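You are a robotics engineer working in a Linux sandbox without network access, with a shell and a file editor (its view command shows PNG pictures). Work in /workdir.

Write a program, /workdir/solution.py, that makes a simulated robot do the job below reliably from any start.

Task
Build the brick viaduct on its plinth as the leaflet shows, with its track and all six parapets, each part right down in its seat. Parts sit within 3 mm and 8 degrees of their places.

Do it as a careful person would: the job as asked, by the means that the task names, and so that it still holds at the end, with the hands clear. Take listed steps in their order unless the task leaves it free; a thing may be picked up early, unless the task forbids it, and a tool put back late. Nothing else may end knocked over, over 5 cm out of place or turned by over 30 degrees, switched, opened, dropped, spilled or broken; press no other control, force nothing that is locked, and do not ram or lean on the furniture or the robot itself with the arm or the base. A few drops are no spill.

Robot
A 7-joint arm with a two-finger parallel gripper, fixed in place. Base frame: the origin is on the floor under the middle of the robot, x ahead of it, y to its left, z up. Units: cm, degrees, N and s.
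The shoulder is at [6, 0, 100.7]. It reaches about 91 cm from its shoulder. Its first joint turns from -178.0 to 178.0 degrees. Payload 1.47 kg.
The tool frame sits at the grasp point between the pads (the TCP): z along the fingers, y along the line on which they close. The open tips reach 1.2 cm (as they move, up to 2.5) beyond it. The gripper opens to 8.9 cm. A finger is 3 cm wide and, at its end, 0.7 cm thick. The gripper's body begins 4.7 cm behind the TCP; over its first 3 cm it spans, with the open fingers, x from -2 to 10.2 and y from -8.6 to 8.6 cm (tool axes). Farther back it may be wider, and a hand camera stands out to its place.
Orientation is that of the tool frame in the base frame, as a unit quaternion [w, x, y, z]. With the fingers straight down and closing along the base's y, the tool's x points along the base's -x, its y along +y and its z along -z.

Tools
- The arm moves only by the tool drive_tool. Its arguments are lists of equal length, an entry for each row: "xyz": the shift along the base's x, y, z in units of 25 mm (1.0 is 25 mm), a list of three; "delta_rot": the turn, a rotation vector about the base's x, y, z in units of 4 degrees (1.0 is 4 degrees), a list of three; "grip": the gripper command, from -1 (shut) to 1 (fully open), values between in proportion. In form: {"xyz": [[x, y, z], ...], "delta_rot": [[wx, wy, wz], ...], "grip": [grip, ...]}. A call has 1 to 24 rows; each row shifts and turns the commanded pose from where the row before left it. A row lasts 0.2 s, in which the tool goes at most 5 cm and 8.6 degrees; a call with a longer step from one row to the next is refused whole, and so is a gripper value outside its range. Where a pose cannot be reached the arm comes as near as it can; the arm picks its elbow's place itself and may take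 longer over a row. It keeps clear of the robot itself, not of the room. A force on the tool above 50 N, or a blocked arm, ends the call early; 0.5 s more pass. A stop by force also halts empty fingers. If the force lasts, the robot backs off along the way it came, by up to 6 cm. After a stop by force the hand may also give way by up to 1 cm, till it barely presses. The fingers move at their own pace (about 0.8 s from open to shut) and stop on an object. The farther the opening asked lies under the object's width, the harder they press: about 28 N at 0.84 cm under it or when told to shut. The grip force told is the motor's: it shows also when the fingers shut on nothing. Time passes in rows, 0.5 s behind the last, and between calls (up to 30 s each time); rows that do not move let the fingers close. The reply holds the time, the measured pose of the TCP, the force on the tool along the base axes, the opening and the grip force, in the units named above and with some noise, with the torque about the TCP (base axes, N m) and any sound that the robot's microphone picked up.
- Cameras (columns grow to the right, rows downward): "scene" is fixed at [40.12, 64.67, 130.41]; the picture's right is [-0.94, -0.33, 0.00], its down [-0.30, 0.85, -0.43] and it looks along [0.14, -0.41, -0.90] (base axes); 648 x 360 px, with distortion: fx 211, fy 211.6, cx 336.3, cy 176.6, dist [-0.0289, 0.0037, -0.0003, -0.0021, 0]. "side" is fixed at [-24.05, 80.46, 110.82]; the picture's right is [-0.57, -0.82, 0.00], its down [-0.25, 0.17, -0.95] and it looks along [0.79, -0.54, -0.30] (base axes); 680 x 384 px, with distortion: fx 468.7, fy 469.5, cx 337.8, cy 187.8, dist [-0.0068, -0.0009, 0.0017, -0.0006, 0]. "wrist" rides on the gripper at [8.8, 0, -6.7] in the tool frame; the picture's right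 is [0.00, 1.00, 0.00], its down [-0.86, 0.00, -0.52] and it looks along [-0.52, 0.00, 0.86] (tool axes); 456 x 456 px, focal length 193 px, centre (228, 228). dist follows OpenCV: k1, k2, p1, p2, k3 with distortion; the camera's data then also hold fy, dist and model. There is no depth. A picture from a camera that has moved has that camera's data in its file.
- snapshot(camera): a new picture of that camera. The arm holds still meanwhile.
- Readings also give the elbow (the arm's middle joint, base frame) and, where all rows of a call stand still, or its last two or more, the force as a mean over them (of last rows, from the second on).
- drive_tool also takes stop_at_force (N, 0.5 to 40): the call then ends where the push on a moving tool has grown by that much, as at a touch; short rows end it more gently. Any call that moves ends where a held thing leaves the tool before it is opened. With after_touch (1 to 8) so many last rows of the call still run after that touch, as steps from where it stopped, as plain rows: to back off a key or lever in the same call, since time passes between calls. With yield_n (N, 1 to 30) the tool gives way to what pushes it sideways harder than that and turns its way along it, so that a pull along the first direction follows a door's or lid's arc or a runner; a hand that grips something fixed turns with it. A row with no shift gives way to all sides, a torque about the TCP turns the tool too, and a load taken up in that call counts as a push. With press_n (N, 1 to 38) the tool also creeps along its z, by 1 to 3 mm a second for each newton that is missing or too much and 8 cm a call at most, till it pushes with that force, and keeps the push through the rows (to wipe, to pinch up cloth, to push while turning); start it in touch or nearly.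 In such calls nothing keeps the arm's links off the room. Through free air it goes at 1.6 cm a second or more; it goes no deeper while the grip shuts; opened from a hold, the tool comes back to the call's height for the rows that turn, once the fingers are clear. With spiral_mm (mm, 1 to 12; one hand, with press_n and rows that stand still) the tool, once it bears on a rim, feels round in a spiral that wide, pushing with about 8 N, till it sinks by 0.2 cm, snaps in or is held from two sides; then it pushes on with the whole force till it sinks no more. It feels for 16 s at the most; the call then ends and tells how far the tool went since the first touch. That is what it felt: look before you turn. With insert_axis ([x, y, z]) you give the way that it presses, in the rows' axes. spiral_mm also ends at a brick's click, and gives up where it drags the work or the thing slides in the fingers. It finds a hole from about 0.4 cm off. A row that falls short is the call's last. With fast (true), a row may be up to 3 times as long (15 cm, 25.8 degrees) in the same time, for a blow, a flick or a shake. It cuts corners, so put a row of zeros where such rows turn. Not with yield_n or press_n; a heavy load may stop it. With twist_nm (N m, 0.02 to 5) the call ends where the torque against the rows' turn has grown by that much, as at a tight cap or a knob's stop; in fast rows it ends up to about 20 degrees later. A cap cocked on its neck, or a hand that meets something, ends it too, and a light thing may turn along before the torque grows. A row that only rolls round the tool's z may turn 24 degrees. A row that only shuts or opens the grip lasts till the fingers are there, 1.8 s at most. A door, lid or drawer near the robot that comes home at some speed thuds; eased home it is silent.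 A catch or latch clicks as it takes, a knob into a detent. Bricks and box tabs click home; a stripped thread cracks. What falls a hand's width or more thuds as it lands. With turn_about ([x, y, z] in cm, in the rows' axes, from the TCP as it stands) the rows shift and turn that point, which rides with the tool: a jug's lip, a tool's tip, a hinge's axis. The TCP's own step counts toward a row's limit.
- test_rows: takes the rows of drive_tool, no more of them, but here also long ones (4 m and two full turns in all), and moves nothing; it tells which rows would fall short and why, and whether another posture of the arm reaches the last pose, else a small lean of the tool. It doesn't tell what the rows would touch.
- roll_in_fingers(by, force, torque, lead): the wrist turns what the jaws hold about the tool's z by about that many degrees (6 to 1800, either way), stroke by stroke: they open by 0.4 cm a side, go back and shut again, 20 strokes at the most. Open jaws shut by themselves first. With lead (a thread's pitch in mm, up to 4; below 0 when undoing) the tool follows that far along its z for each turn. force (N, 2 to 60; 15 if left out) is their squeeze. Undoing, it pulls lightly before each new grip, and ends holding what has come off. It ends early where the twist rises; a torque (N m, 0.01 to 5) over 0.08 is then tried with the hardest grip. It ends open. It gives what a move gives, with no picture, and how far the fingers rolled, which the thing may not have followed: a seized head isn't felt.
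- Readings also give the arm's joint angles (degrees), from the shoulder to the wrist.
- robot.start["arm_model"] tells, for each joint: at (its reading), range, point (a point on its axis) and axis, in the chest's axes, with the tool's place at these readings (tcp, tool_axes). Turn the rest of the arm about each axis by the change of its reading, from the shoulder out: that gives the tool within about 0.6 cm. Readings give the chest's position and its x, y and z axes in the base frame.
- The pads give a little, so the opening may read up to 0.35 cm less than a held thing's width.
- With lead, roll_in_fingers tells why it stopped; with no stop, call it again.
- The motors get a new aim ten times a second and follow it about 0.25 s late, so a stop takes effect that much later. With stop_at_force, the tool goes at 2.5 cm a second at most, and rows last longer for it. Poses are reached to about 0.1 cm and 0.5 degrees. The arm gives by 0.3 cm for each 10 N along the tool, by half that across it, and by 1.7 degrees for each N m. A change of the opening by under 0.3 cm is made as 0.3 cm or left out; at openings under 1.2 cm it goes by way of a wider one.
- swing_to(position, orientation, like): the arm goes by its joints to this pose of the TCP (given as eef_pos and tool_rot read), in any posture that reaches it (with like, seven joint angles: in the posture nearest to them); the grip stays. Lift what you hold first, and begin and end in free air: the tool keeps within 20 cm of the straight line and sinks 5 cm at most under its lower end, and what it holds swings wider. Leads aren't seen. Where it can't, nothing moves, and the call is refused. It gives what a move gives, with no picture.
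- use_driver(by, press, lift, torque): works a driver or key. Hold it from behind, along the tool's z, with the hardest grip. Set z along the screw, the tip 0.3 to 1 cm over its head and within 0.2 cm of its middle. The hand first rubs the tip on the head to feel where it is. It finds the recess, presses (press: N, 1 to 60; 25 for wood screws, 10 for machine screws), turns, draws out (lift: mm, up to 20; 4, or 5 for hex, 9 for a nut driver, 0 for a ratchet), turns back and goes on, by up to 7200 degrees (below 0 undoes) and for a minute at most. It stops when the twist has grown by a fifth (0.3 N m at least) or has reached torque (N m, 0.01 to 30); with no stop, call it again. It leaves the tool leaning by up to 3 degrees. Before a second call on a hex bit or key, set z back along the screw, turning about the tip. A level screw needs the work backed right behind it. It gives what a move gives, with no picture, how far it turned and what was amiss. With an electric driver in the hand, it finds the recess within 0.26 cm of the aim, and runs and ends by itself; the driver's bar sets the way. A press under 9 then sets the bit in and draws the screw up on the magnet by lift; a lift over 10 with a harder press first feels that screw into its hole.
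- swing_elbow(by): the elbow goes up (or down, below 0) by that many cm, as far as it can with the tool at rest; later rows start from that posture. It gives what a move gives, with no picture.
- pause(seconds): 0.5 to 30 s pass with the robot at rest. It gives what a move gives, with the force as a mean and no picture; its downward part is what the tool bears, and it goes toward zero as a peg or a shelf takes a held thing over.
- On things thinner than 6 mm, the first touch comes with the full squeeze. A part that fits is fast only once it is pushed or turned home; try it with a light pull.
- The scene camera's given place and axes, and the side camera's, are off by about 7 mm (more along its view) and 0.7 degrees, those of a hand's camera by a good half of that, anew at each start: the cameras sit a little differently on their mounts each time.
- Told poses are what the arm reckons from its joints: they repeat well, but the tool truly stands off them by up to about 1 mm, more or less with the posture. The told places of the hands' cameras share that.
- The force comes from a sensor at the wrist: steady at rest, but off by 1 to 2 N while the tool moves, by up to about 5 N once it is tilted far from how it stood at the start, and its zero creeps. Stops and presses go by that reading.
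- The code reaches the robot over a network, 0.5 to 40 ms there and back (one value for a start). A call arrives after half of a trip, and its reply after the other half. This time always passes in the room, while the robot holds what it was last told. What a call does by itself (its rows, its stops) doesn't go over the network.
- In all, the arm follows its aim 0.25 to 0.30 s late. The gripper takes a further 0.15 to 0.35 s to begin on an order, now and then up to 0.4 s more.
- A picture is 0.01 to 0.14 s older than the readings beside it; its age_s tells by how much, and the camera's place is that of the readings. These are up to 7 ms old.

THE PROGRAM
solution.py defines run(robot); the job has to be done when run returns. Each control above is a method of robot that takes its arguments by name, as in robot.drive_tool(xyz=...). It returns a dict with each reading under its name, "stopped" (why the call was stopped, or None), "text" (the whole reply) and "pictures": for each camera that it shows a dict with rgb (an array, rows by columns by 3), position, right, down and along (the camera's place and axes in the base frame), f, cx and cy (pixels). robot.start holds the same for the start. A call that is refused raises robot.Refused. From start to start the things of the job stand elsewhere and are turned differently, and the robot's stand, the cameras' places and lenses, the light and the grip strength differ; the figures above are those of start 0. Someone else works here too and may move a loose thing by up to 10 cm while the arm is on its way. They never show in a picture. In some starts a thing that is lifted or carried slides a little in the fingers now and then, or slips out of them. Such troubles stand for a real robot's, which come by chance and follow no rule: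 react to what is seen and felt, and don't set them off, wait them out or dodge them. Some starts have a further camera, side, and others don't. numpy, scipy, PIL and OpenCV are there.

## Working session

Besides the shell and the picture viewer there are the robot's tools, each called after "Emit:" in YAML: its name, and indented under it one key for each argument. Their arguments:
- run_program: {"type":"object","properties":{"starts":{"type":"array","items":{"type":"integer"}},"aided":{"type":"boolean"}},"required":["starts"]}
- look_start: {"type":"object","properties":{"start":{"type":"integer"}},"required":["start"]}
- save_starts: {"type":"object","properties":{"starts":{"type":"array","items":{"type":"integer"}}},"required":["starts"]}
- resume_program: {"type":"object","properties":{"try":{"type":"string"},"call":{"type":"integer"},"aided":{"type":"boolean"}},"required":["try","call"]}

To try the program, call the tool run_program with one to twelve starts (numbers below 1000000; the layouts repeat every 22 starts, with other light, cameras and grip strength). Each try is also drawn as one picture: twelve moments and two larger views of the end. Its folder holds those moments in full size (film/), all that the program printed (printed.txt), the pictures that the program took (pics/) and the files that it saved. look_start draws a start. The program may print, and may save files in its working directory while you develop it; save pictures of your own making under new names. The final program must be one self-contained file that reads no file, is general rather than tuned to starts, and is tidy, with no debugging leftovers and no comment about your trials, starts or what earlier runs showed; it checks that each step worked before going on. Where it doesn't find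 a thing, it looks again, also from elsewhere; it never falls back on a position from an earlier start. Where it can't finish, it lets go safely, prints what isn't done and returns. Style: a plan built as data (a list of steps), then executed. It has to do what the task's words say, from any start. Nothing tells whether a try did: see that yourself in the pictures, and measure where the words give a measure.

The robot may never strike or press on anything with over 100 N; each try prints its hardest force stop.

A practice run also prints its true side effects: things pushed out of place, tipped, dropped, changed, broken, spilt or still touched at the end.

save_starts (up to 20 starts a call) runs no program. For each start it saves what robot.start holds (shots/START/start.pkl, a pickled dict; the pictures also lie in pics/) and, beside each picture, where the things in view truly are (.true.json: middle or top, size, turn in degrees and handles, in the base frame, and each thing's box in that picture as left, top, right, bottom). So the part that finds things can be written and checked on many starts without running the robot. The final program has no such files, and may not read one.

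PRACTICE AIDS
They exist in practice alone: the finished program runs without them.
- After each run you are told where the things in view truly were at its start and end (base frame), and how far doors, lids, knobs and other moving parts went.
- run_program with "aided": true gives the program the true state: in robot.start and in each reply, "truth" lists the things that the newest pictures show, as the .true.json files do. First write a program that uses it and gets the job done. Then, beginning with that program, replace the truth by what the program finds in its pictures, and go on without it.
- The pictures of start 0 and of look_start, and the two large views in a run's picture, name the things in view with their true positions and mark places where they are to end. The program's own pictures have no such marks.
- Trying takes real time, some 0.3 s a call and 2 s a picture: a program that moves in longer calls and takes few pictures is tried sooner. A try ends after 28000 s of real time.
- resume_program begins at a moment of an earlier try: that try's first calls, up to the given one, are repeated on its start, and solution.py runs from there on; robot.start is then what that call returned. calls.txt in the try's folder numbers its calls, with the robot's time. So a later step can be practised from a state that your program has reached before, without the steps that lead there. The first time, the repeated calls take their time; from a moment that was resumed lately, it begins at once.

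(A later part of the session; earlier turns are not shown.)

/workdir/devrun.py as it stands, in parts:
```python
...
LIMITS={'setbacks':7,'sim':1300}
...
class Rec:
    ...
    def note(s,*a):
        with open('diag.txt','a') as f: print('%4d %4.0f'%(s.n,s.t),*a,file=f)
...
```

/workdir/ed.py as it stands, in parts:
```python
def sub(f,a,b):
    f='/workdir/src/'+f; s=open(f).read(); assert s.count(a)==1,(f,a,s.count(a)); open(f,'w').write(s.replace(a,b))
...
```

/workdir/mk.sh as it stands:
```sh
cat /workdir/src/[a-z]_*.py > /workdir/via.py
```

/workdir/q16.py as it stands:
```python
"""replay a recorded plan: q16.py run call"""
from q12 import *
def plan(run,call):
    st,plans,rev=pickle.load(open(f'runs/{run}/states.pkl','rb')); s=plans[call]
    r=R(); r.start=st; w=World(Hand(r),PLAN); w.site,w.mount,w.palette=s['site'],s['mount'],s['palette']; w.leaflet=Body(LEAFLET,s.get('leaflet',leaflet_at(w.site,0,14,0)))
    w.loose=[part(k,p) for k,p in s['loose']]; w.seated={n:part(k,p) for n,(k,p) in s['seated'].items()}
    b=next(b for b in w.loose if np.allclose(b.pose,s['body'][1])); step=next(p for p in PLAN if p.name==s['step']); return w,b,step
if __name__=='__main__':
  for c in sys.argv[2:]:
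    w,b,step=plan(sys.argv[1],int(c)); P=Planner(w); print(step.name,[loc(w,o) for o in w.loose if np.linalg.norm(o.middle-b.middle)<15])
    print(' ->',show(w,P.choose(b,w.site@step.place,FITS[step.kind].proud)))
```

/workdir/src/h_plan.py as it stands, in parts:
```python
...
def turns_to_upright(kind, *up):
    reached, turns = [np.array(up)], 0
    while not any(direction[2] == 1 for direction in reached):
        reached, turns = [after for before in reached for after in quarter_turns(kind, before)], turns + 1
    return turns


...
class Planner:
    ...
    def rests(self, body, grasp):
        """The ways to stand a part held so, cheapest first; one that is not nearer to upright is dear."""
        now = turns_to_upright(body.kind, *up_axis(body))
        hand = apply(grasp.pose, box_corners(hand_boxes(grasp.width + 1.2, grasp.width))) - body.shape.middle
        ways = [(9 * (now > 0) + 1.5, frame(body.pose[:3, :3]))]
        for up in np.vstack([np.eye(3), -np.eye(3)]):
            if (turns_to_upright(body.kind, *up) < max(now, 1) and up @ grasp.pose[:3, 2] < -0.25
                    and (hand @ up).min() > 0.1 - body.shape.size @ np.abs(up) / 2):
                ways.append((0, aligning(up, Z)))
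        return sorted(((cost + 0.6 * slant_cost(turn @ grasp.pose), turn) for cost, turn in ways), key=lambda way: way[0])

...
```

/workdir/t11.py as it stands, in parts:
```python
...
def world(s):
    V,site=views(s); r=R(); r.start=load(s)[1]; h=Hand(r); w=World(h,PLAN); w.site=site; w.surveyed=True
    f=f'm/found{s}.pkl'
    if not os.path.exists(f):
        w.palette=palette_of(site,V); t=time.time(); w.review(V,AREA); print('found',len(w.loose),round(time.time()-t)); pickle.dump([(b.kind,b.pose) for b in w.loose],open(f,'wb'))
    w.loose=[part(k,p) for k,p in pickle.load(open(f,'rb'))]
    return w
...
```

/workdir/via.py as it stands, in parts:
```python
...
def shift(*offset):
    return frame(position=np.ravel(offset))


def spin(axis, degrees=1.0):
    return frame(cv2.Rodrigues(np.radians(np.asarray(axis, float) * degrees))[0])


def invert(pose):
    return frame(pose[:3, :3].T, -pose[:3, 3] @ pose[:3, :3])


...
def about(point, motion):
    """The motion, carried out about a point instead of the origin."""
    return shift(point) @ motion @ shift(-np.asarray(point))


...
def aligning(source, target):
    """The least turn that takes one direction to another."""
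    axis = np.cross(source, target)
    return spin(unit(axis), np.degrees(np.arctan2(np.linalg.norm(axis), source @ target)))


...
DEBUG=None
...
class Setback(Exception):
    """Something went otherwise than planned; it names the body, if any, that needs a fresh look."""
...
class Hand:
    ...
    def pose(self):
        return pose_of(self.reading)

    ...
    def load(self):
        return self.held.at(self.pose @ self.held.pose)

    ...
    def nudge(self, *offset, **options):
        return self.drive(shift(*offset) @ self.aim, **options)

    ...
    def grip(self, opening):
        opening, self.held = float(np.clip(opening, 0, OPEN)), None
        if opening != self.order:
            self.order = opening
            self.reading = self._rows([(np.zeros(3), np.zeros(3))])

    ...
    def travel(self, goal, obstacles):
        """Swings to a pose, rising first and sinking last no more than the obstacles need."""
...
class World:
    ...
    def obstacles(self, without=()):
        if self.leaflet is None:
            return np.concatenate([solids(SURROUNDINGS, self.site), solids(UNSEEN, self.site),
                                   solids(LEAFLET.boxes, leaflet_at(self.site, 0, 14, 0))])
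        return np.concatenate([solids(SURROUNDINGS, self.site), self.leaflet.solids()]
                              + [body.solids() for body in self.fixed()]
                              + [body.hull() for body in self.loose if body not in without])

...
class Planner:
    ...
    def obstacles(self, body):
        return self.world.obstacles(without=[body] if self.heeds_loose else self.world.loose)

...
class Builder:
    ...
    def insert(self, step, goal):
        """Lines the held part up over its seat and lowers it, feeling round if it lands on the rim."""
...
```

```bash
cd /workdir && python - <<'E'
from ed import *
sub('h_plan.py','''            if (turns_to_upright(body.kind, *up) < max(now, 1) and up @ grasp.pose[:3, 2] < -0.25
                    and (hand @ up).min() > 0.1 - body.shape.size @ np.abs(up) / 2):
                ways.append((0, aligning(up, Z)))
''','''            better = turns_to_upright(body.kind, *up) < max(now, 1)
            if ((better or 0.9 < up @ body.pose[2, :3] < 0.999) and up @ grasp.pose[:3, 2] < -0.25
                    and (hand @ up).min() > 0.1 - body.shape.size @ np.abs(up) / 2):
                ways.append((0 if better else 10, aligning(up, Z)))
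''')
E
sh mk.sh;  python q16.py 029_start119 1031 1040 1059 1068; cat reg.py | head -30
```

```text
near middle parapet ['par(-0.08,-1.71,13.55 y0 t74)']
 -> par(-0.08,-1.71,13.55 y0 t74) -> par(-36.00,-7.00,0.29 y-60 t90) cost 20.0 w1.7 o3.5 t15 sq1
near middle parapet ['par(-0.07,-1.70,13.58 y0 t74)']
 -> par(-0.07,-1.70,13.58 y0 t74) -> par(-33.00,-2.00,0.29 y120 t90) cost 19.9 w1.7 o3.5 t16 sq1
near middle parapet ['par(0.08,-1.72,13.54 y-0 t74)']
 -> par(0.08,-1.72,13.54 y-0 t74) -> par(-33.00,-2.00,0.29 y120 t90) cost 20.4 w1.7 o3.5 t15 sq1
near middle parapet ['par(0.06,-1.70,13.61 y-1 t74)']
 -> par(0.06,-1.70,13.61 y-1 t74) -> par(-33.00,-2.00,0.29 y-90 t90) cost 20.0 w1.7 o3.5 t15 sq1
"""replay every recorded review; reg.py tag runs..  -> m/reg_tag_run.pkl ; prints differences from the record"""
from q12 import *
import glob,os
def one(run):
    st,plans,rev=pickle.load(open(f'runs/{run}/states.pkl','rb')); start,log=rr.load(run); out={}; L=None; T=time.time()
    for n,call in enumerate(sorted(rev)):
        s=rev[call]; r=R(); r.start=st; w=World(Hand(r),PLAN); w.site,w.mount,w.palette=s['site'],s['mount'],s['palette']
        w.loose=[part(k,p) for k,p in s['loose']]; w.seated={n:part(k,p) for n,(k,p) in s['seated'].items()}
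        if (run,call) in SKIP or call>UPTO.get(run,1e9): continue
        V=[]
        for i in s['views']:
            j=i-1
            while isinstance(log[j][2],str) or log[j][0]=='snapshot': j-=1
            V.append(wrist_view(rr.pic(log[i][2]),log[j][2],w.mount))
        if L is None: L=Body(LEAFLET,spot_leaflet(w.site,V,w.palette))
        w.leaflet=L; sus=s['suspect'] and next((b for b in w.loose if np.allclose(b.pose,s['suspect'][1])),None)
        w.review(V,s['area'],sus); old=[part(k,p) for k,p in s.get('after',[])]
        same=lambda a,b:a.kind==b.kind and min(map(a.distance,b.ways_round()))<0.6
        plus=[loc(w,b) for b in w.loose if not any(same(b,o) for o in old)]; minus=[loc(w,o) for o in old if not any(same(o,b) for b in w.loose)]
        if plus or minus or w.doubted: print(run[:3]+run[9:],call,len(V),'+',*plus,'-',*minus,*(['doubt',w.doubted] if w.doubted else []),flush=True)
    print('==',run,len(rev),'%.0fs'%(time.time()-T),flush=True)
SKIP=set(); UPTO={'024_start119':270,'024_start110':400,'025_start5':380}
for run in sys.argv[1:]: one(run)
```

```bash
cd /workdir && cat > mkfinal.sh <<'E'
sh /workdir/mk.sh; grep -v "if DEBUG:\|^DEBUG=None" /workdir/via.py > /workdir/solution.py; python -m py_compile /workdir/solution.py; grep -c DEBUG /workdir/solution.py; wc -l /workdir/solution.py
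E
cat > mkdev.sh <<'E'
# mkdev.sh [setbacks sim [exp-call]]
sh /workdir/mk.sh; cat > /workdir/solution.py <<F
import sys; sys.path.insert(0,'/workdir')
import devrun,exp4,exp5,exp6
devrun.LIMITS.update(setbacks=${1:-30},sim=${2:-3500})
def run(robot): devrun.run(robot,${3:-None})
F
E
sh mkfinal.sh; python -m pyflakes solution.py 2>&1 | head
```

```text
0
2263 /workdir/solution.py
python3.13: No module named pyflakes
```

Emit:
run_program:
  starts: [201,202,203,204]

```text
start 201: the program ran to its end; ended at 1287 s after 869 calls; force stops 0; side effects: none; picture: runs/030_start201/film.png
truly, at the start (base frame, cm): viaduct abutment middle [54.2, 14.2, 81.6], turned 30.0 degrees; viaduct pier middle [52.4, 1.9, 80.6], turned 13.0 degrees; viaduct track middle [34.0, -16.0, 76.3], turned -90.0 degrees; viaduct abutment middle [34.6, 29.5, 76.5], turned 30.0 degrees; viaduct pier middle [53.9, 8.1, 80.6], turned -94.0 degrees; viaduct track middle [34.0, -33.0, 76.3], turned -90.0 degrees; viaduct arch middle [51.4, -50.9, 77.6], turned -174.0 degrees; deck slab middle [31.3, 15.8, 75.8], turned -94.0 degrees; parapet wall middle [32.5, -50.1, 76.4], turned -90.0 degrees; parapet wall middle [33.8, -69.5, 74.8], turned -22.0 degrees; viaduct arch middle [56.0, -61.5, 77.6], turned -90.0 degrees; deck slab middle [35.5, 6.0, 75.8], turned 0.0 degrees; parapet wall middle [36.5, -50.1, 76.4], turned -90.0 degrees; parapet wall middle [36.5, -61.9, 76.4], turned -90.0 degrees; viaduct arch middle [47.4, -61.5, 77.6], turned 69.0 degrees; deck slab middle [37.5, -2.7, 75.8], turned -2.0 degrees
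truly, at the end (base frame, cm): viaduct abutment middle [49.5, -10.0, 83.0], turned -90.0 degrees; viaduct pier middle [49.5, -29.0, 82.0], turned 90.0 degrees; viaduct track middle [49.5, -31.3, 88.5], turned -89.0 degrees; viaduct abutment middle [49.5, -39.0, 83.0], turned 90.0 degrees; viaduct pier middle [49.5, -20.0, 82.0], turned -90.0 degrees; viaduct track middle [49.5, -17.7, 88.5], turned -90.0 degrees; viaduct arch middle [49.5, -15.5, 85.2], turned -90.0 degrees; deck slab middle [49.6, -33.6, 87.8], turned -89.0 degrees; parapet wall middle [51.7, -15.6, 88.8], turned -90.0 degrees; parapet wall middle [47.3, -33.6, 88.8], turned -89.0 degrees; viaduct arch middle [49.6, -33.6, 85.2], turned -90.0 degrees; deck slab middle [49.5, -15.6, 87.8], turned -90.0 degrees; parapet wall middle [47.2, -15.6, 88.8], turned -90.0 degrees; parapet wall middle [51.8, -24.5, 88.8], turned -90.0 degrees; viaduct arch middle [49.5, -24.5, 85.2], turned 90.0 degrees; deck slab middle [49.5, -24.6, 87.8], turned -90.0 degrees
the right deck does not go into its seat
the right deck does not go into its seat
the right deck does not go into its seat
the right track is not right in its seat
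the fingers missed the track
the viaduct is built

start 202: the program ran to its end; ended at 1244 s after 791 calls; force stops 0; side effects: none; picture: runs/030_start202/film.png
truly, at the start (base frame, cm): viaduct abutment middle [23.5, 50.9, 81.6], turned 43.0 degrees; viaduct pier middle [37.5, 46.5, 80.6], turned -46.0 degrees; viaduct track middle [35.4, 19.8, 76.3], turned -45.0 degrees; viaduct abutment middle [33.5, 39.1, 81.6], turned -83.0 degrees; viaduct pier middle [31.6, 48.0, 80.6], turned -63.0 degrees; viaduct track middle [47.4, 7.8, 76.3], turned -45.0 degrees; viaduct arch middle [75.0, 11.3, 77.6], turned -45.0 degrees; deck slab middle [11.9, 46.7, 75.4], turned 41.0 degrees; parapet wall middle [58.4, -5.4, 76.4], turned -45.0 degrees; parapet wall middle [80.7, -10.8, 74.8], turned 42.0 degrees; viaduct arch middle [85.6, -0.7, 77.0], turned -25.0 degrees; deck slab middle [17.9, 39.2, 75.8], turned -32.0 degrees; parapet wall middle [61.2, -2.5, 76.4], turned -45.0 degrees; parapet wall middle [72.3, -21.0, 74.3], turned 177.0 degrees; viaduct arch middle [73.2, 1.1, 77.6], turned -45.0 degrees; deck slab middle [26.9, 30.4, 75.8], turned 45.0 degrees
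truly, at the end (base frame, cm): viaduct abutment middle [62.6, 14.4, 83.0], turned 135.0 degrees; viaduct pier middle [49.2, 28.0, 82.0], turned -45.0 degrees; viaduct track middle [57.1, 19.9, 88.5], turned -46.0 degrees; viaduct abutment middle [42.1, 35.0, 83.0], turned -45.0 degrees; viaduct pier middle [55.5, 21.6, 82.0], turned -45.0 degrees; viaduct track middle [47.6, 29.5, 88.5], turned -45.0 degrees; viaduct arch middle [52.4, 24.7, 85.2], turned -45.0 degrees; deck slab middle [58.7, 18.3, 87.8], turned 135.0 degrees; parapet wall middle [47.7, 32.8, 88.8], turned -45.0 degrees; parapet wall middle [44.5, 29.5, 88.8], turned -45.0 degrees; viaduct arch middle [58.7, 18.3, 85.2], turned -45.0 degrees; deck slab middle [52.4, 24.7, 87.8], turned -45.0 degrees; parapet wall middle [54.0, 26.3, 88.8], turned -45.0 degrees; parapet wall middle [57.0, 16.7, 88.8], turned -45.0 degrees; viaduct arch middle [46.0, 31.2, 85.2], turned -45.0 degrees; deck slab middle [46.1, 31.2, 87.8], turned 135.0 degrees
the deck has left the fingers
the viaduct is built

start 203: the program ran to its end; ended at 1133 s after 706 calls; force stops 0; side effects: none; picture: runs/030_start203/film.png
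truly, at the start (base frame, cm): viaduct abutment middle [36.2, 33.9, 81.6], turned -76.0 degrees; viaduct pier middle [29.4, 43.8, 80.6], turned -60.0 degrees; viaduct track middle [38.9, 16.3, 76.3], turned -45.0 degrees; viaduct abutment middle [38.9, 47.4, 81.6], turned -45.0 degrees; viaduct pier middle [35.1, 52.7, 80.6], turned -131.0 degrees; viaduct track middle [50.9, 4.2, 76.3], turned -45.0 degrees; viaduct arch middle [78.5, 7.8, 77.6], turned -45.0 degrees; deck slab middle [15.8, 37.7, 75.8], turned -150.0 degrees; parapet wall middle [61.9, -8.9, 76.4], turned -45.0 degrees; parapet wall middle [70.3, -17.3, 76.4], turned -45.0 degrees; viaduct arch middle [83.6, -17.1, 76.4], turned -119.0 degrees; deck slab middle [24.4, 32.9, 75.8], turned 45.0 degrees; parapet wall middle [64.8, -6.1, 76.4], turned -45.0 degrees; parapet wall middle [85.6, -6.8, 76.0], turned -80.0 degrees; viaduct arch middle [76.7, -2.5, 77.6], turned -45.0 degrees; deck slab middle [30.4, 26.9, 75.8], turned 45.0 degrees
truly, at the end (base frame, cm): viaduct abutment middle [66.2, 11.0, 83.0], turned 135.0 degrees; viaduct pier middle [52.7, 24.4, 82.0], turned -45.0 degrees; viaduct track middle [60.8, 16.4, 88.5], turned -45.0 degrees; viaduct abutment middle [45.6, 31.5, 83.0], turned -45.0 degrees; viaduct pier middle [59.1, 18.0, 82.0], turned -45.0 degrees; viaduct track middle [51.3, 26.0, 88.5], turned -45.0 degrees; viaduct arch middle [56.0, 21.2, 85.2], turned -45.0 degrees; deck slab middle [56.0, 21.2, 87.8], turned 135.0 degrees; parapet wall middle [48.0, 26.0, 88.8], turned -45.0 degrees; parapet wall middle [51.2, 29.3, 88.8], turned -45.0 degrees; viaduct arch middle [62.3, 14.8, 85.2], turned 135.0 degrees; deck slab middle [49.6, 27.6, 87.8], turned 135.0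 degrees; parapet wall middle [63.9, 16.5, 88.8], turned -45.0 degrees; parapet wall middle [60.7, 13.2, 88.8], turned -45.0 degrees; viaduct arch middle [49.6, 27.6, 85.2], turned -45.0 degrees; deck slab middle [62.3, 14.9, 87.8], turned -45.0 degrees
the pier has left the fingers
the arch is not where it was
the track is not where it was
the parapet has left the fingers
the viaduct is built

start 204: the program ran to its end; ended at 985 s after 634 calls; force stops 0; side effects: none; picture: runs/030_start204/film.png
truly, at the start (base frame, cm): viaduct abutment middle [16.9, 52.4, 81.6], turned 138.0 degrees; viaduct pier middle [16.7, 68.2, 80.6], turned -12.0 degrees; viaduct track middle [28.3, 33.9, 76.3], turned -45.0 degrees; viaduct abutment middle [28.1, 62.4, 81.6], turned 31.0 degrees; viaduct pier middle [27.4, 51.5, 80.6], turned 104.0 degrees; viaduct track middle [40.3, 21.9, 76.3], turned -45.0 degrees; viaduct arch middle [67.9, 25.5, 77.6], turned -45.0 degrees; deck slab middle [6.3, 60.2, 75.8], turned 22.0 degrees; parapet wall middle [51.3, 8.8, 76.4], turned -45.0 degrees; parapet wall middle [59.7, 0.4, 76.4], turned -45.0 degrees; viaduct arch middle [79.8, 12.8, 77.6], turned 41.0 degrees; deck slab middle [9.3, 46.9, 75.8], turned 39.0 degrees; parapet wall middle [68.9, 10.1, 76.0], turned -142.0 degrees; parapet wall middle [66.3, 2.0, 76.0], turned -46.0 degrees; viaduct arch middle [61.6, 12.7, 77.6], turned -144.0 degrees; deck slab middle [19.8, 44.5, 75.8], turned 45.0 degrees
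truly, at the end (base frame, cm): viaduct abutment middle [55.6, 28.6, 83.0], turned 135.0 degrees; viaduct pier middle [42.1, 42.0, 82.0], turned -45.0 degrees; viaduct track middle [40.5, 43.7, 88.5], turned -45.0 degrees; viaduct abutment middle [35.0, 49.1, 83.0], turned -45.0 degrees; viaduct pier middle [48.5, 35.7, 82.0], turned 135.0 degrees; viaduct track middle [50.1, 34.1, 88.5], turned -45.0 degrees; viaduct arch middle [38.9, 45.2, 85.2], turned -45.0 degrees; deck slab middle [45.3, 38.9, 87.8], turned -45.0 degrees; parapet wall middle [40.6, 46.9, 88.8], turned -44.0 degrees; parapet wall middle [46.9, 40.5, 88.8], turned -45.0 degrees; viaduct arch middle [51.7, 32.5, 85.2], turned -45.0 degrees; deck slab middle [38.9, 45.3, 87.8], turned -44.0 degrees; parapet wall middle [37.3, 43.6, 88.8], turned 135.0 degrees; parapet wall middle [43.7, 37.3, 88.8], turned -45.0 degrees; viaduct arch middle [45.3, 38.9, 85.2], turned 135.0 degrees; deck slab middle [51.7, 32.5, 87.8], turned 135.0 degrees
the parapet has left the fingers
the viaduct is built
```

View /workdir/runs/030_start201/film.png

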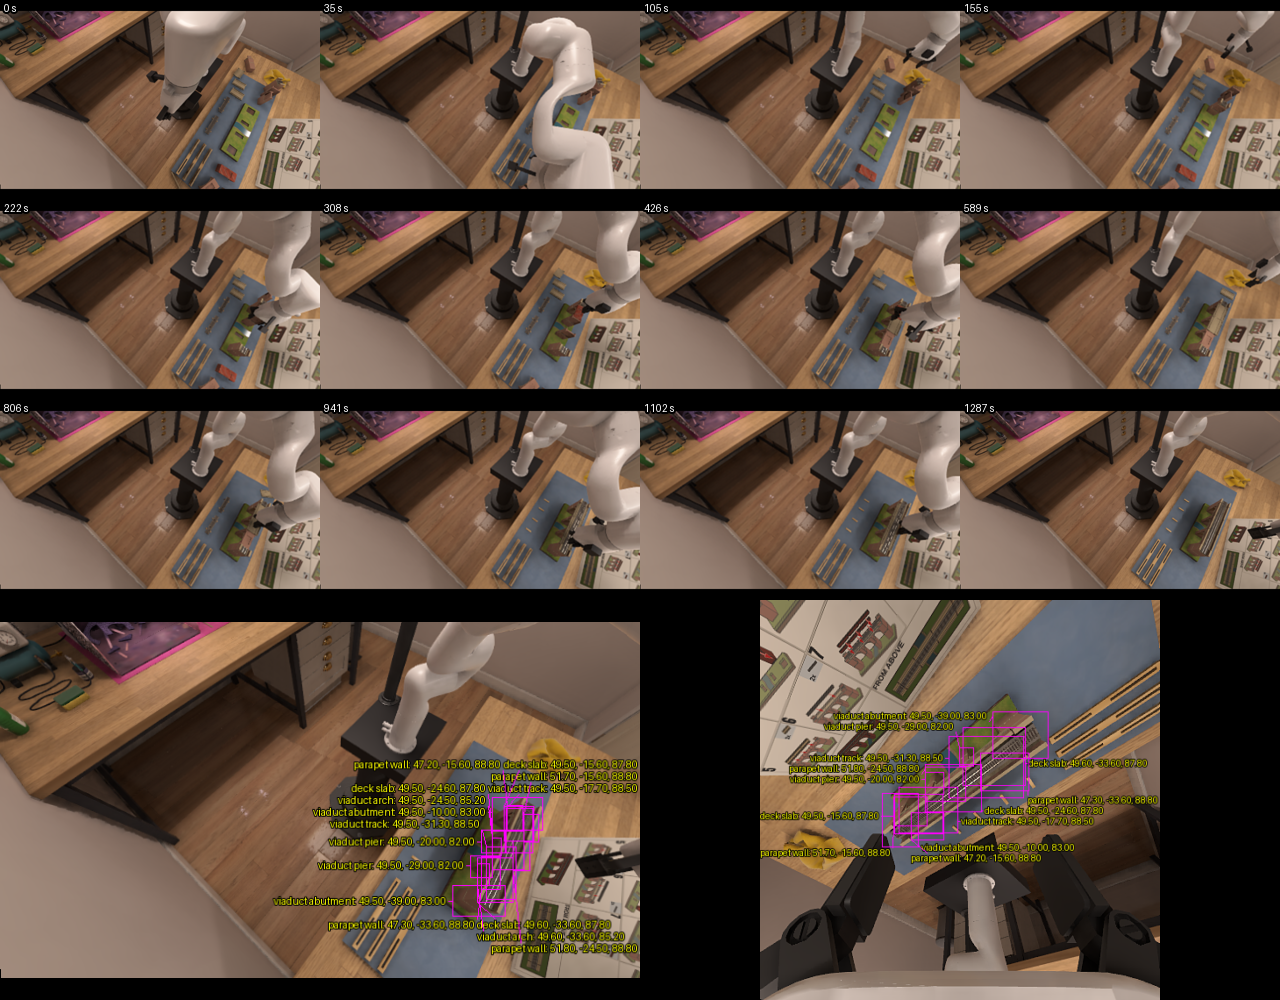

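```bash
cd /workdir; cp solution.py baseline_030.py; ls runs/030_start201 runs/030_start201/film; ls runs/030_start201/pics | head -5; ls runs/030_start201/pics | wc -l; sed -n 400,412p runs/030_start201/calls.txt | cut -c1-250
```

```text
runs/030_start201:
calls.txt
film
film.png
pics
printed.txt
solution.py

runs/030_start201/film:
00_0s.png
01_35s.png
02_105s.png
03_155s.png
04_222s.png
05_308s.png
06_426s.png
07_589s.png
08_806s.png
09_941s.png
10_1102s.png
11_1287s.png
000_scene.json
000_scene.png
000_side.json
000_side.png
000_wrist.json
310
400 620.9 s drive_tool
401 621.6 s drive_tool
402 622.7 s drive_tool
403 623.4 s drive_tool
404 623.4 s snapshot
405 624.3 s drive_tool
406 625.6 s drive_tool
407 626.8 s drive_tool
408 627.8 s drive_tool
409 627.8 s snapshot
410 628.6 s drive_tool
411 629.7 s drive_tool
412 630.4 s drive_tool
```

```bash
cd /workdir && ls runs/030_start201/pics | sed -n '130,136p'; cat runs/030_start201/pics/$(ls runs/030_start201/pics | sed -n '131p') | head -c 600; echo; python - <<'E'
import json,glob
L=sorted(glob.glob('/workdir/runs/030_start201/pics/*wrist.json'))
calls=[l.split() for l in open('/workdir/runs/030_start201/calls.txt') if 'snapshot' in l]
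for f,c in zip(L[1:],calls):
    if 500<float(c[1])<1060:
        j=json.load(open(f)); print(f[-14:-11],c[0],c[1],[round(x,2) for x in j['position']],end=' | ')
E
```

```text
382_wrist.png
384_wrist.json
384_wrist.png
386_wrist.json
386_wrist.png
389_wrist.json
389_wrist.png
{"position": [57.04, 0.62, 93.67], "right": [-0.9852, -0.1719, 0.0011], "down": [-0.1465, 0.8434, 0.517], "along": [-0.0898, 0.5091, -0.856], "f": 192.7, "cx": 228.0, "cy": 228.0, "age_s": 0.043}
351 312 502.0 [49.5, -23.67, 97.12] | 356 317 506.6 [49.5, -23.36, 97.11] | 360 321 509.2 [49.5, -23.81, 97.1] | 366 327 514.7 [49.46, -23.19, 99.09] | 371 332 523.5 [65.09, 11.67, 86.16] | 380 340 535.2 [53.21, 22.53, 93.73] | 382 342 537.4 [44.2, 9.62, 93.64] | 384 344 542.9 [57.04, 0.62, 93.67] | 386 346 545.1 [66.07, 13.62, 93.61] | 389 349 551.0 [47.73, -22.62, 105.63] | 392 351 557.1 [38.69, -35.43, 105.55] | 394 353 559.8 [51.63, -44.52, 105.56] | 396 355 562.0 [60.55, -31.54, 105.59] | 414 372 590.7 [63.86, 11.71, 88.53] | 422 380 604.1 [49.72, -24.77, 98.48] | 427 385 609.2 [49.59, -24.79, 98.42] | 433 391 614.8 [49.82, -24.79, 98.44] | 437 395 617.5 [49.54, -24.78, 98.42] | 441 399 620.0 [49.56, -24.82, 98.46] | 447 404 623.4 [49.6, -25.02, 98.46] | 452 409 627.8 [49.65, -24.66, 98.47] | 456 413 630.4 [49.56, -25.05, 98.4] | 462 419 635.8 [49.65, -24.58, 100.44] | 467 424 644.1 [62.61, 15.94, 87.45] | 476 432 655.7 [53.2, 22.46, 93.66] | 478 434 657.8 [44.2, 9.55, 93.65] | 480 436 663.3 [57.11, 0.63, 93.66] | 482 438 665.5 [66.06, 13.5, 93.62] | 484 440 669.9 [39.88, -28.03, 105.56] | 486 442 674.2 [44.04, -43.12, 105.56] | 488 444 676.4 [59.24, -39.09, 105.54] | 490 446 679.1 [55.22, -23.86, 105.61] | 508 463 705.9 [62.55, 15.89, 88.58] | 516 471 718.9 [49.68, -24.83, 98.49] | 520 475 722.1 [49.57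, -24.84, 98.47] | 526 480 727.2 [49.58, -24.84, 98.46] | 530 484 731.1 [49.92, -24.89, 98.65] | 534 488 734.5 [49.88, -25.03, 98.5] | 539 493 739.0 [49.93, -24.7, 98.45] | 543 497 741.8 [49.86, -25.12, 98.39] | 549 503 747.3 [49.86, -24.59, 100.38] | 554 508 755.7 [62.54, 16.02, 87.48] | 563 516 767.0 [53.13, 22.55, 93.64] | 565 518 769.0 [44.16, 9.6, 93.62] | 567 520 774.5 [57.11, 0.63, 93.64] | 569 522 776.8 [66.07, 13.54, 93.63] | 573 526 783.6 [39.13, -37.35, 105.55] | 575 528 787.1 [53.5, -43.96, 105.52] | 577 530 789.4 [60.1, -29.66, 105.51] | 579 532 791.8 [45.75, -23.04, 105.56] | 597 549 819.0 [62.59, 16.02, 88.57] | 606 558 832.5 [49.63, -24.79, 98.55] | 612 564 840.1 [49.55, -24.77, 100.55] | 623 574 855.0 [34.19, -41.61, 89.33] | 635 586 872.4 [49.63, -26.39, 99.62] | 641 592 879.7 [49.7, -26.36, 101.79] | 654 604 899.4 [34.12, -9.74, 90.99] | 665 615 915.2 [49.72, -24.28, 101.18] | 673 623 928.5 [49.54, -25.0, 103.28] | 687 636 946.1 [47.48, -19.62, 107.62] | 689 638 953.0 [37.88, -33.34, 107.68] | 691 640 955.7 [51.7, -42.97, 107.64] | 693 642 957.9 [61.25, -29.17, 107.59] | 696 645 963.3 [49.65, -39.9, 101.81] | 704 653 976.7 [39.13, -25.23, 107.91] | 706 655 979.1 [43.49, -41.54, 107.93] | 708 657 981.3 [59.79, -37.18, 107.85] | 710 659 984.0 [55.41, -20.85, 107.9] | 711 660 985.5 [55.43, -20.87, 107.89] | 734 682 1021.5 [32.57, -41.36, 89.7] | 742 690 1033.8 [51.91, -6.87, 100.59] | 747 695 1039.6 [51.91, -6.87, 100.56] | 753 700 1045.3 [52.17, -6.9, 100.62] | 760 707 1054.0 [51.69, -6.82, 102.15] | 
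```

```bash
cd /workdir && cat > sh.py <<'E'
"""sheet of a plain run's pictures: sh.py run crop(x0,y0,x1,y1) scale ids..."""
import sys,cv2,numpy as np
run=sys.argv[1]; c=list(map(int,sys.argv[2].split(','))); sc=float(sys.argv[3]); ims=[]
for i in sys.argv[4:]:
    im=cv2.imread(f'/workdir/runs/{run}/pics/{int(i):03d}_wrist.png')[c[1]:c[3],c[0]:c[2]]
    im=cv2.resize(im,None,fx=sc,fy=sc,interpolation=cv2.INTER_CUBIC); cv2.putText(im,i,(5,18),0,0.6,(0,255,255),2); ims.append(im)
while len(ims)%3: ims.append(0*ims[0])
cv2.imwrite('/workdir/v/m.png',np.vstack([np.hstack(ims[i:i+3]) for i in range(0,len(ims),3)]))
E
ls runs/030_start201/pics | grep png | sed -n '50,62p' | tr '\n' ' '; python - <<'E'
import json,glob
L=sorted(glob.glob('/workdir/runs/030_start201/pics/*wrist.json'))
calls=[l.split() for l in open('/workdir/runs/030_start201/calls.txt') if 'snapshot' in l]
for f,c in zip(L[1:],calls):
    if 400<float(c[1])<503:
        j=json.load(open(f)); print(f[-14:-11],c[0],c[1],[round(x,2) for x in j['position']],end=' | ')
E
python sh.py 030_start201 110,90,350,330 2 351 360 422 441 516 606
```

```text
298_wrist.png 305_wrist.png 314_wrist.png 323_wrist.png 327_wrist.png 332_wrist.png 337_wrist.png 342_wrist.png 346_wrist.png 351_wrist.png 356_wrist.png 360_wrist.png 366_wrist.png 273 238 405.6 [49.58, -34.54, 97.16] | 280 245 413.9 [49.57, -35.23, 99.18] | 290 254 429.5 [46.33, 6.19, 87.1] | 298 262 442.9 [49.57, -25.55, 97.08] | 305 268 450.3 [49.59, -26.16, 99.04] | 314 277 464.6 [32.08, 26.52, 87.07] | 323 285 478.5 [49.63, -23.54, 97.12] | 327 289 481.1 [49.59, -23.48, 97.16] | 332 294 486.1 [49.61, -23.49, 97.15] | 337 299 491.3 [49.92, -23.45, 97.07] | 342 304 496.1 [49.64, -23.52, 97.11] | 346 308 499.4 [49.48, -23.49, 97.11] | 351 312 502.0 [49.5, -23.67,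 97.12] | 
```

View /workdir/v/m.png

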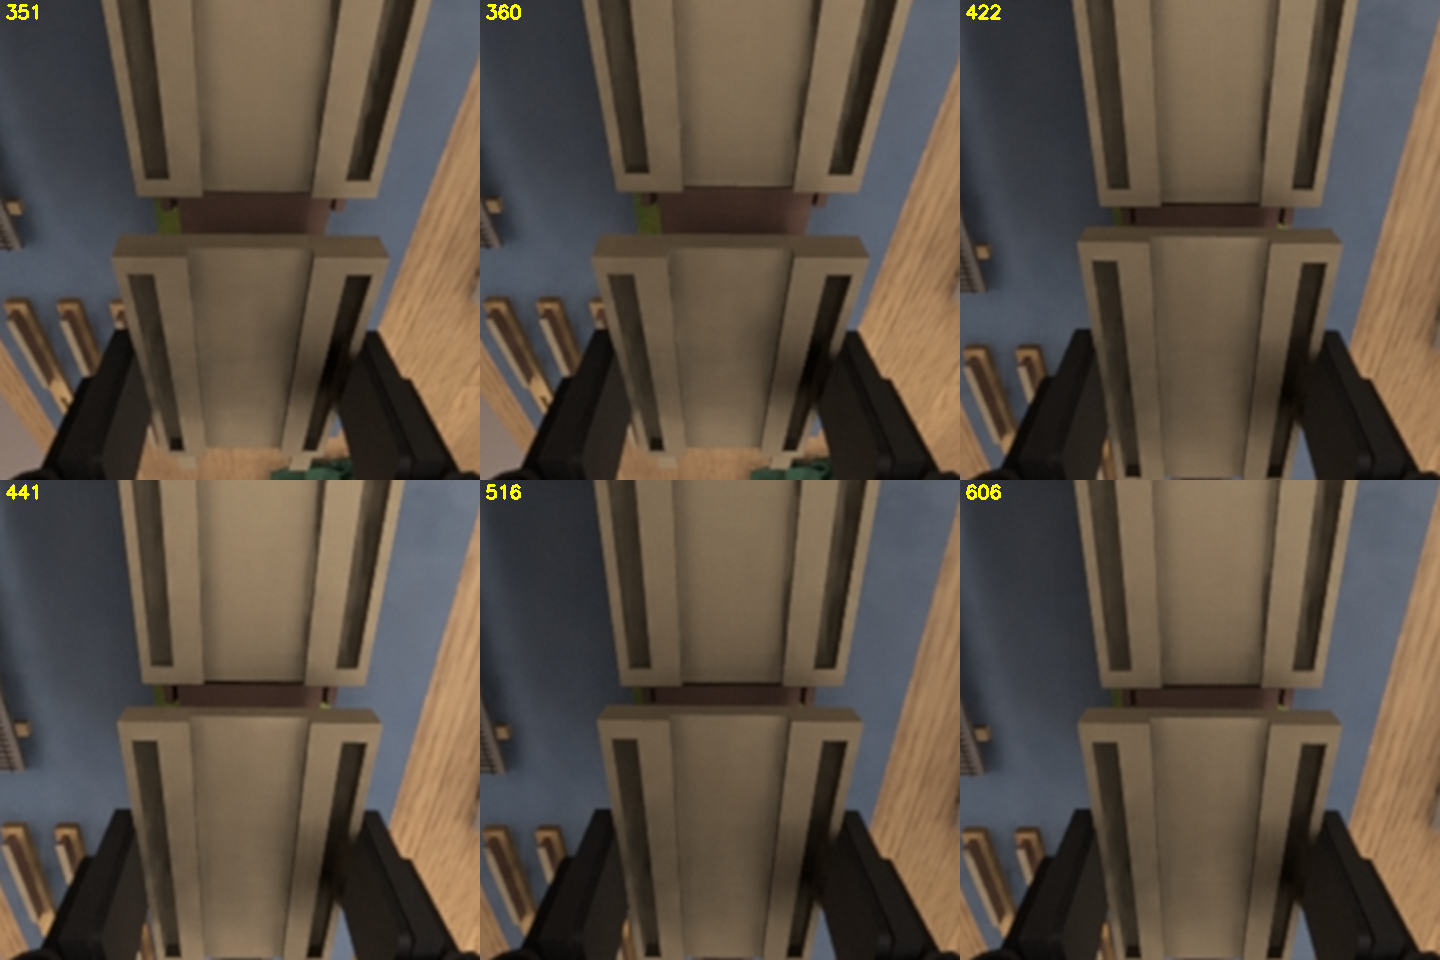

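```bash
cd /workdir && cat > exp6.py <<'E'
"""recovery practice: a track left off its place in the channel, parapets toppled inward"""
import numpy as np
def main(via,rec):
    from types import SimpleNamespace as NS
    V=NS(**vars(via)); g=np.random.default_rng(int(rec.start['pictures']['wrist']['rgb'].sum())); insert=via.Builder.insert; done=set()
    par=set(g.choice([s.name for s in via.PLAN if s.kind=='parapet'],2,replace=False))
    def ins(self,step,goal):
        if step.name not in done and (step.name in par or step.name=='left track'):
            done.add(step.name); h=self.hand; S=self.world.site[:3,:3]
            if step.kind=='track': pose=via.shift(S@(g.uniform(0.3,1.6),0,0.9))@goal
            else:
                s=np.sign(step.place[1,3]); pose=via.shift(S@(g.uniform(-0.6,0.6),-s*g.uniform(0,0.4),0.9))@via.about(goal[:3,3],via.spin(S[:,0],s*18))@goal
            h.travel(via.shift(0,0,1.5)@pose@via.invert(h.held.pose),self.world.obstacles()); h.nudge(0,0,-1.5,step=0.4,touch=3)
            lost=h.load; h.grip(h.reading['width']+(0.7 if step.kind=='track' else 3)); rec.note('DROP over seat',step.name); raise via.Setback('the %s has left the fingers'%step.kind,lost)
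        return insert(self,step,goal)
    via.Builder.insert=ins
    via.run(rec)
E
sh mkdev.sh 24 2600 exp6.main; cat solution.py
```

```text
import sys; sys.path.insert(0,'/workdir')
import devrun,exp4,exp5,exp6
devrun.LIMITS.update(setbacks=24,sim=2600)
def run(robot): devrun.run(robot,exp6.main)
```

Emit:
run_program:
  starts: [201,17,122,6]
  aided: true

```text
start 201: the program ran to its end; ended at 1471 s after 911 calls; force stops 0; side effects: none; picture: runs/031_start201/film.png
truly, at the start (base frame, cm): viaduct abutment middle [54.2, 14.2, 81.6], turned 30.0 degrees; viaduct pier middle [52.4, 1.9, 80.6], turned 13.0 degrees; viaduct track middle [34.0, -16.0, 76.3], turned -90.0 degrees; viaduct abutment middle [34.6, 29.5, 76.5], turned 30.0 degrees; viaduct pier middle [53.9, 8.1, 80.6], turned -94.0 degrees; viaduct track middle [34.0, -33.0, 76.3], turned -90.0 degrees; viaduct arch middle [51.4, -50.9, 77.6], turned -174.0 degrees; deck slab middle [31.3, 15.8, 75.8], turned -94.0 degrees; parapet wall middle [32.5, -50.1, 76.4], turned -90.0 degrees; parapet wall middle [33.8, -69.5, 74.8], turned -22.0 degrees; viaduct arch middle [56.0, -61.5, 77.6], turned -90.0 degrees; deck slab middle [35.5, 6.0, 75.8], turned 0.0 degrees; parapet wall middle [36.5, -50.1, 76.4], turned -90.0 degrees; parapet wall middle [36.5, -61.9, 76.4], turned -90.0 degrees; viaduct arch middle [47.4, -61.5, 77.6], turned 69.0 degrees; deck slab middle [37.5, -2.7, 75.8], turned -2.0 degrees
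truly, at the end (base frame, cm): viaduct abutment middle [49.5, -10.0, 83.0], turned -90.0 degrees; viaduct pier middle [49.5, -29.0, 82.0], turned 90.0 degrees; viaduct track middle [49.5, -31.3, 88.5], turned -91.0 degrees; viaduct abutment middle [49.5, -39.0, 83.0], turned 90.0 degrees; viaduct pier middle [49.5, -20.0, 82.0], turned -90.0 degrees; viaduct track middle [49.5, -17.7, 88.5], turned -90.0 degrees; viaduct arch middle [49.5, -15.5, 85.2], turned -90.0 degrees; deck slab middle [49.4, -33.5, 87.8], turned -90.0 degrees; parapet wall middle [51.8, -15.5, 88.8], turned -90.0 degrees; parapet wall middle [47.3, -24.6, 88.8], turned -90.0 degrees; viaduct arch middle [49.5, -33.5, 85.2], turned -90.0 degrees; deck slab middle [49.5, -15.5, 87.8], turned 90.0 degrees; parapet wall middle [50.6, -13.1, 89.0], turned -89.0 degrees; parapet wall middle [51.8, -33.5, 88.8], turned -90.0 degrees; viaduct arch middle [49.5, -24.5, 85.2], turned 90.0 degrees; deck slab middle [49.5, -24.6, 87.8], turned -90.0 degrees
the track has left the fingers
the left track is not right in its seat
the right track is not right in its seat
the fingers missed the track
the parapet has left the fingers
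the parapet has left the fingers
CAP
calls 911 sim 1471 real 1414 cpu 204

start 17: the program ran to its end; ended at 1748 s after 1025 calls; force stops 0; side effects: none; picture: runs/031_start17/film.png
truly, at the start (base frame, cm): viaduct abutment middle [25.0, 62.3, 81.6], turned -143.0 degrees; viaduct pier middle [23.6, 54.3, 80.6], turned 37.0 degrees; viaduct track middle [31.8, 23.3, 76.3], turned -45.0 degrees; viaduct abutment middle [31.5, 45.8, 81.6], turned -97.0 degrees; viaduct pier middle [19.1, 50.6, 80.6], turned -29.0 degrees; viaduct track middle [43.8, 11.3, 76.3], turned -45.0 degrees; viaduct arch middle [71.4, 14.8, 77.6], turned -45.0 degrees; deck slab middle [6.7, 43.9, 75.8], turned -33.0 degrees; parapet wall middle [71.9, -0.5, 76.2], turned 48.0 degrees; parapet wall middle [63.2, -10.2, 76.4], turned -45.0 degrees; viaduct arch middle [86.3, 3.9, 77.0], turned -51.0 degrees; deck slab middle [14.3, 36.1, 75.8], turned -147.0 degrees; parapet wall middle [57.7, 1.0, 76.4], turned -45.0 degrees; parapet wall middle [66.0, -7.4, 76.4], turned -45.0 degrees; viaduct arch middle [78.9, -4.9, 77.0], turned 159.0 degrees; deck slab middle [23.3, 33.9, 75.8], turned 45.0 degrees
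truly, at the end (base frame, cm): viaduct abutment middle [59.0, 18.0, 83.0], turned 135.0 degrees; viaduct pier middle [45.6, 31.5, 82.0], turned -45.0 degrees; viaduct track middle [53.5, 23.5, 88.5], turned -45.0 degrees; viaduct abutment middle [38.5, 38.5, 83.0], turned -45.0 degrees; viaduct pier middle [52.0, 25.1, 82.0], turned -45.0 degrees; viaduct track middle [44.0, 33.1, 88.5], turned -45.0 degrees; viaduct arch middle [42.4, 34.6, 85.2], turned -45.0 degrees; deck slab middle [48.8, 28.2, 87.8], turned -45.0 degrees; parapet wall middle [40.8, 33.0, 88.8], turned 135.0 degrees; parapet wall middle [50.4, 29.9, 88.8], turned -45.0 degrees; viaduct arch middle [55.2, 21.9, 85.2], turned 135.0 degrees; deck slab middle [55.2, 21.9, 87.8], turned 136.0 degrees; parapet wall middle [56.8, 23.5, 88.8], turned -44.0 degrees; parapet wall middle [44.1, 36.3, 88.8], turned -45.0 degrees; viaduct arch middle [48.8, 28.3, 85.2], turned 134.0 degrees; deck slab middle [42.4, 34.6, 87.8], turned 135.0 degrees
the fingers missed the deck
the track has left the fingers
the left track is not right in its seat
the parapet has left the fingers
the parapet has left the fingers
the fingers missed the parapet
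calls 1025 sim 1748 real 1679 cpu 231

start 122: the program ran to its end; ended at 1665 s after 967 calls; force stops 0; side effects: none; picture: runs/031_start122/film.png
truly, at the start (base frame, cm): viaduct abutment middle [39.0, 37.9, 81.6], turned -54.0 degrees; viaduct pier middle [32.5, 44.7, 80.6], turned -137.0 degrees; viaduct track middle [38.9, 16.3, 76.3], turned -45.0 degrees; viaduct abutment middle [38.9, 47.4, 81.6], turned -45.0 degrees; viaduct pier middle [45.5, 43.2, 80.6], turned -140.0 degrees; viaduct track middle [50.9, 4.2, 76.3], turned -45.0 degrees; viaduct arch middle [78.5, 7.8, 77.6], turned -45.0 degrees; deck slab middle [28.8, 50.7, 75.8], turned -139.0 degrees; parapet wall middle [61.9, -8.9, 76.4], turned -45.0 degrees; parapet wall middle [70.3, -17.3, 76.4], turned -45.0 degrees; viaduct arch middle [84.2, -2.2, 77.6], turned 130.0 degrees; deck slab middle [24.4, 32.9, 75.8], turned 45.0 degrees; parapet wall middle [64.8, -6.1, 76.4], turned -45.0 degrees; parapet wall middle [84.0, -14.5, 74.3], turned 64.0 degrees; viaduct arch middle [71.5, 3.2, 77.6], turned 106.0 degrees; deck slab middle [30.4, 26.9, 75.8], turned 45.0 degrees
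truly, at the end (base frame, cm): viaduct abutment middle [66.1, 11.0, 83.0], turned 135.0 degrees; viaduct pier middle [59.0, 18.0, 82.0], turned 135.0 degrees; viaduct track middle [60.6, 16.4, 88.5], turned -45.0 degrees; viaduct abutment middle [45.6, 31.5, 83.0], turned -45.0 degrees; viaduct pier middle [52.6, 24.4, 82.0], turned 135.0 degrees; viaduct track middle [51.1, 26.0, 88.5], turned -45.0 degrees; viaduct arch middle [55.8, 21.2, 85.2], turned -45.0 degrees; deck slab middle [55.8, 21.3, 87.8], turned 135.0 degrees; parapet wall middle [57.5, 22.8, 88.8], turned -45.0 degrees; parapet wall middle [47.9, 25.9, 88.8], turned 135.0 degrees; viaduct arch middle [62.2, 14.8, 85.2], turned 135.0 degrees; deck slab middle [49.5, 27.5, 87.8], turned -45.0 degrees; parapet wall middle [51.1, 29.1, 88.8], turned -45.0 degrees; parapet wall middle [60.6, 13.2, 88.8], turned 135.0 degrees; viaduct arch middle [49.5, 27.6, 85.2], turned 136.0 degrees; deck slab middle [62.2, 14.8, 87.8], turned -45.0 degrees
the track has left the fingers
the parapet has left the fingers
the fingers missed the parapet
the fingers missed the parapet
the parapet has left the fingers
the fingers missed the parapet
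calls 967 sim 1664 real 1564 cpu 220

start 6: the program ran to its end; ended at 2133 s after 1256 calls; force stops 0; side effects: none; picture: runs/031_start6/film.png
truly, at the start (base frame, cm): viaduct abutment middle [16.9, 52.4, 81.6], turned 138.0 degrees; viaduct pier middle [16.7, 68.2, 80.6], turned -12.0 degrees; viaduct track middle [28.3, 33.9, 76.3], turned -45.0 degrees; viaduct abutment middle [28.1, 62.4, 81.6], turned 31.0 degrees; viaduct pier middle [27.4, 51.5, 80.6], turned 104.0 degrees; viaduct track middle [40.3, 21.9, 76.3], turned -45.0 degrees; viaduct arch middle [67.9, 25.5, 77.6], turned -45.0 degrees; deck slab middle [6.3, 60.2, 75.8], turned 22.0 degrees; parapet wall middle [51.3, 8.8, 76.4], turned -45.0 degrees; parapet wall middle [59.7, 0.4, 76.4], turned -45.0 degrees; viaduct arch middle [79.8, 12.8, 77.6], turned 41.0 degrees; deck slab middle [9.3, 46.9, 75.8], turned 39.0 degrees; parapet wall middle [68.9, 10.1, 76.0], turned -142.0 degrees; parapet wall middle [66.3, 2.0, 76.0], turned -46.0 degrees; viaduct arch middle [61.6, 12.7, 77.6], turned -144.0 degrees; deck slab middle [19.8, 44.5, 75.8], turned 45.0 degrees
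truly, at the end (base frame, cm): viaduct abutment middle [55.5, 28.6, 83.0], turned 135.0 degrees; viaduct pier middle [42.1, 42.1, 82.0], turned -45.0 degrees; viaduct track middle [50.0, 34.1, 88.5], turned -45.0 degrees; viaduct abutment middle [35.0, 49.2, 83.0], turned -45.0 degrees; viaduct pier middle [48.5, 35.7, 82.0], turned 135.0 degrees; viaduct track middle [40.5, 43.8, 88.5], turned -45.0 degrees; viaduct arch middle [38.8, 45.3, 85.2], turned -45.0 degrees; deck slab middle [45.3, 38.9, 87.8], turned -45.0 degrees; parapet wall middle [46.9, 40.6, 88.8], turned -45.0 degrees; parapet wall middle [40.4, 47.0, 88.8], turned -44.0 degrees; viaduct arch middle [51.7, 32.5, 85.2], turned -45.0 degrees; deck slab middle [38.8, 45.3, 87.8], turned -45.0 degrees; parapet wall middle [37.2, 43.7, 88.8], turned 135.0 degrees; parapet wall middle [41.9, 35.7, 77.6], turned -41.0 degrees; viaduct arch middle [45.3, 38.9, 85.2], turned 135.0 degrees; deck slab middle [51.7, 32.5, 87.8], turned 135.0 degrees
the deck is not where it was
the track has left the fingers
the track has left the fingers
the parapet has left the fingers
the far left parapet is not right in its seat
the parapet has left the fingers
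CAP
calls 1256 sim 2133 real 1976 cpu 319
```

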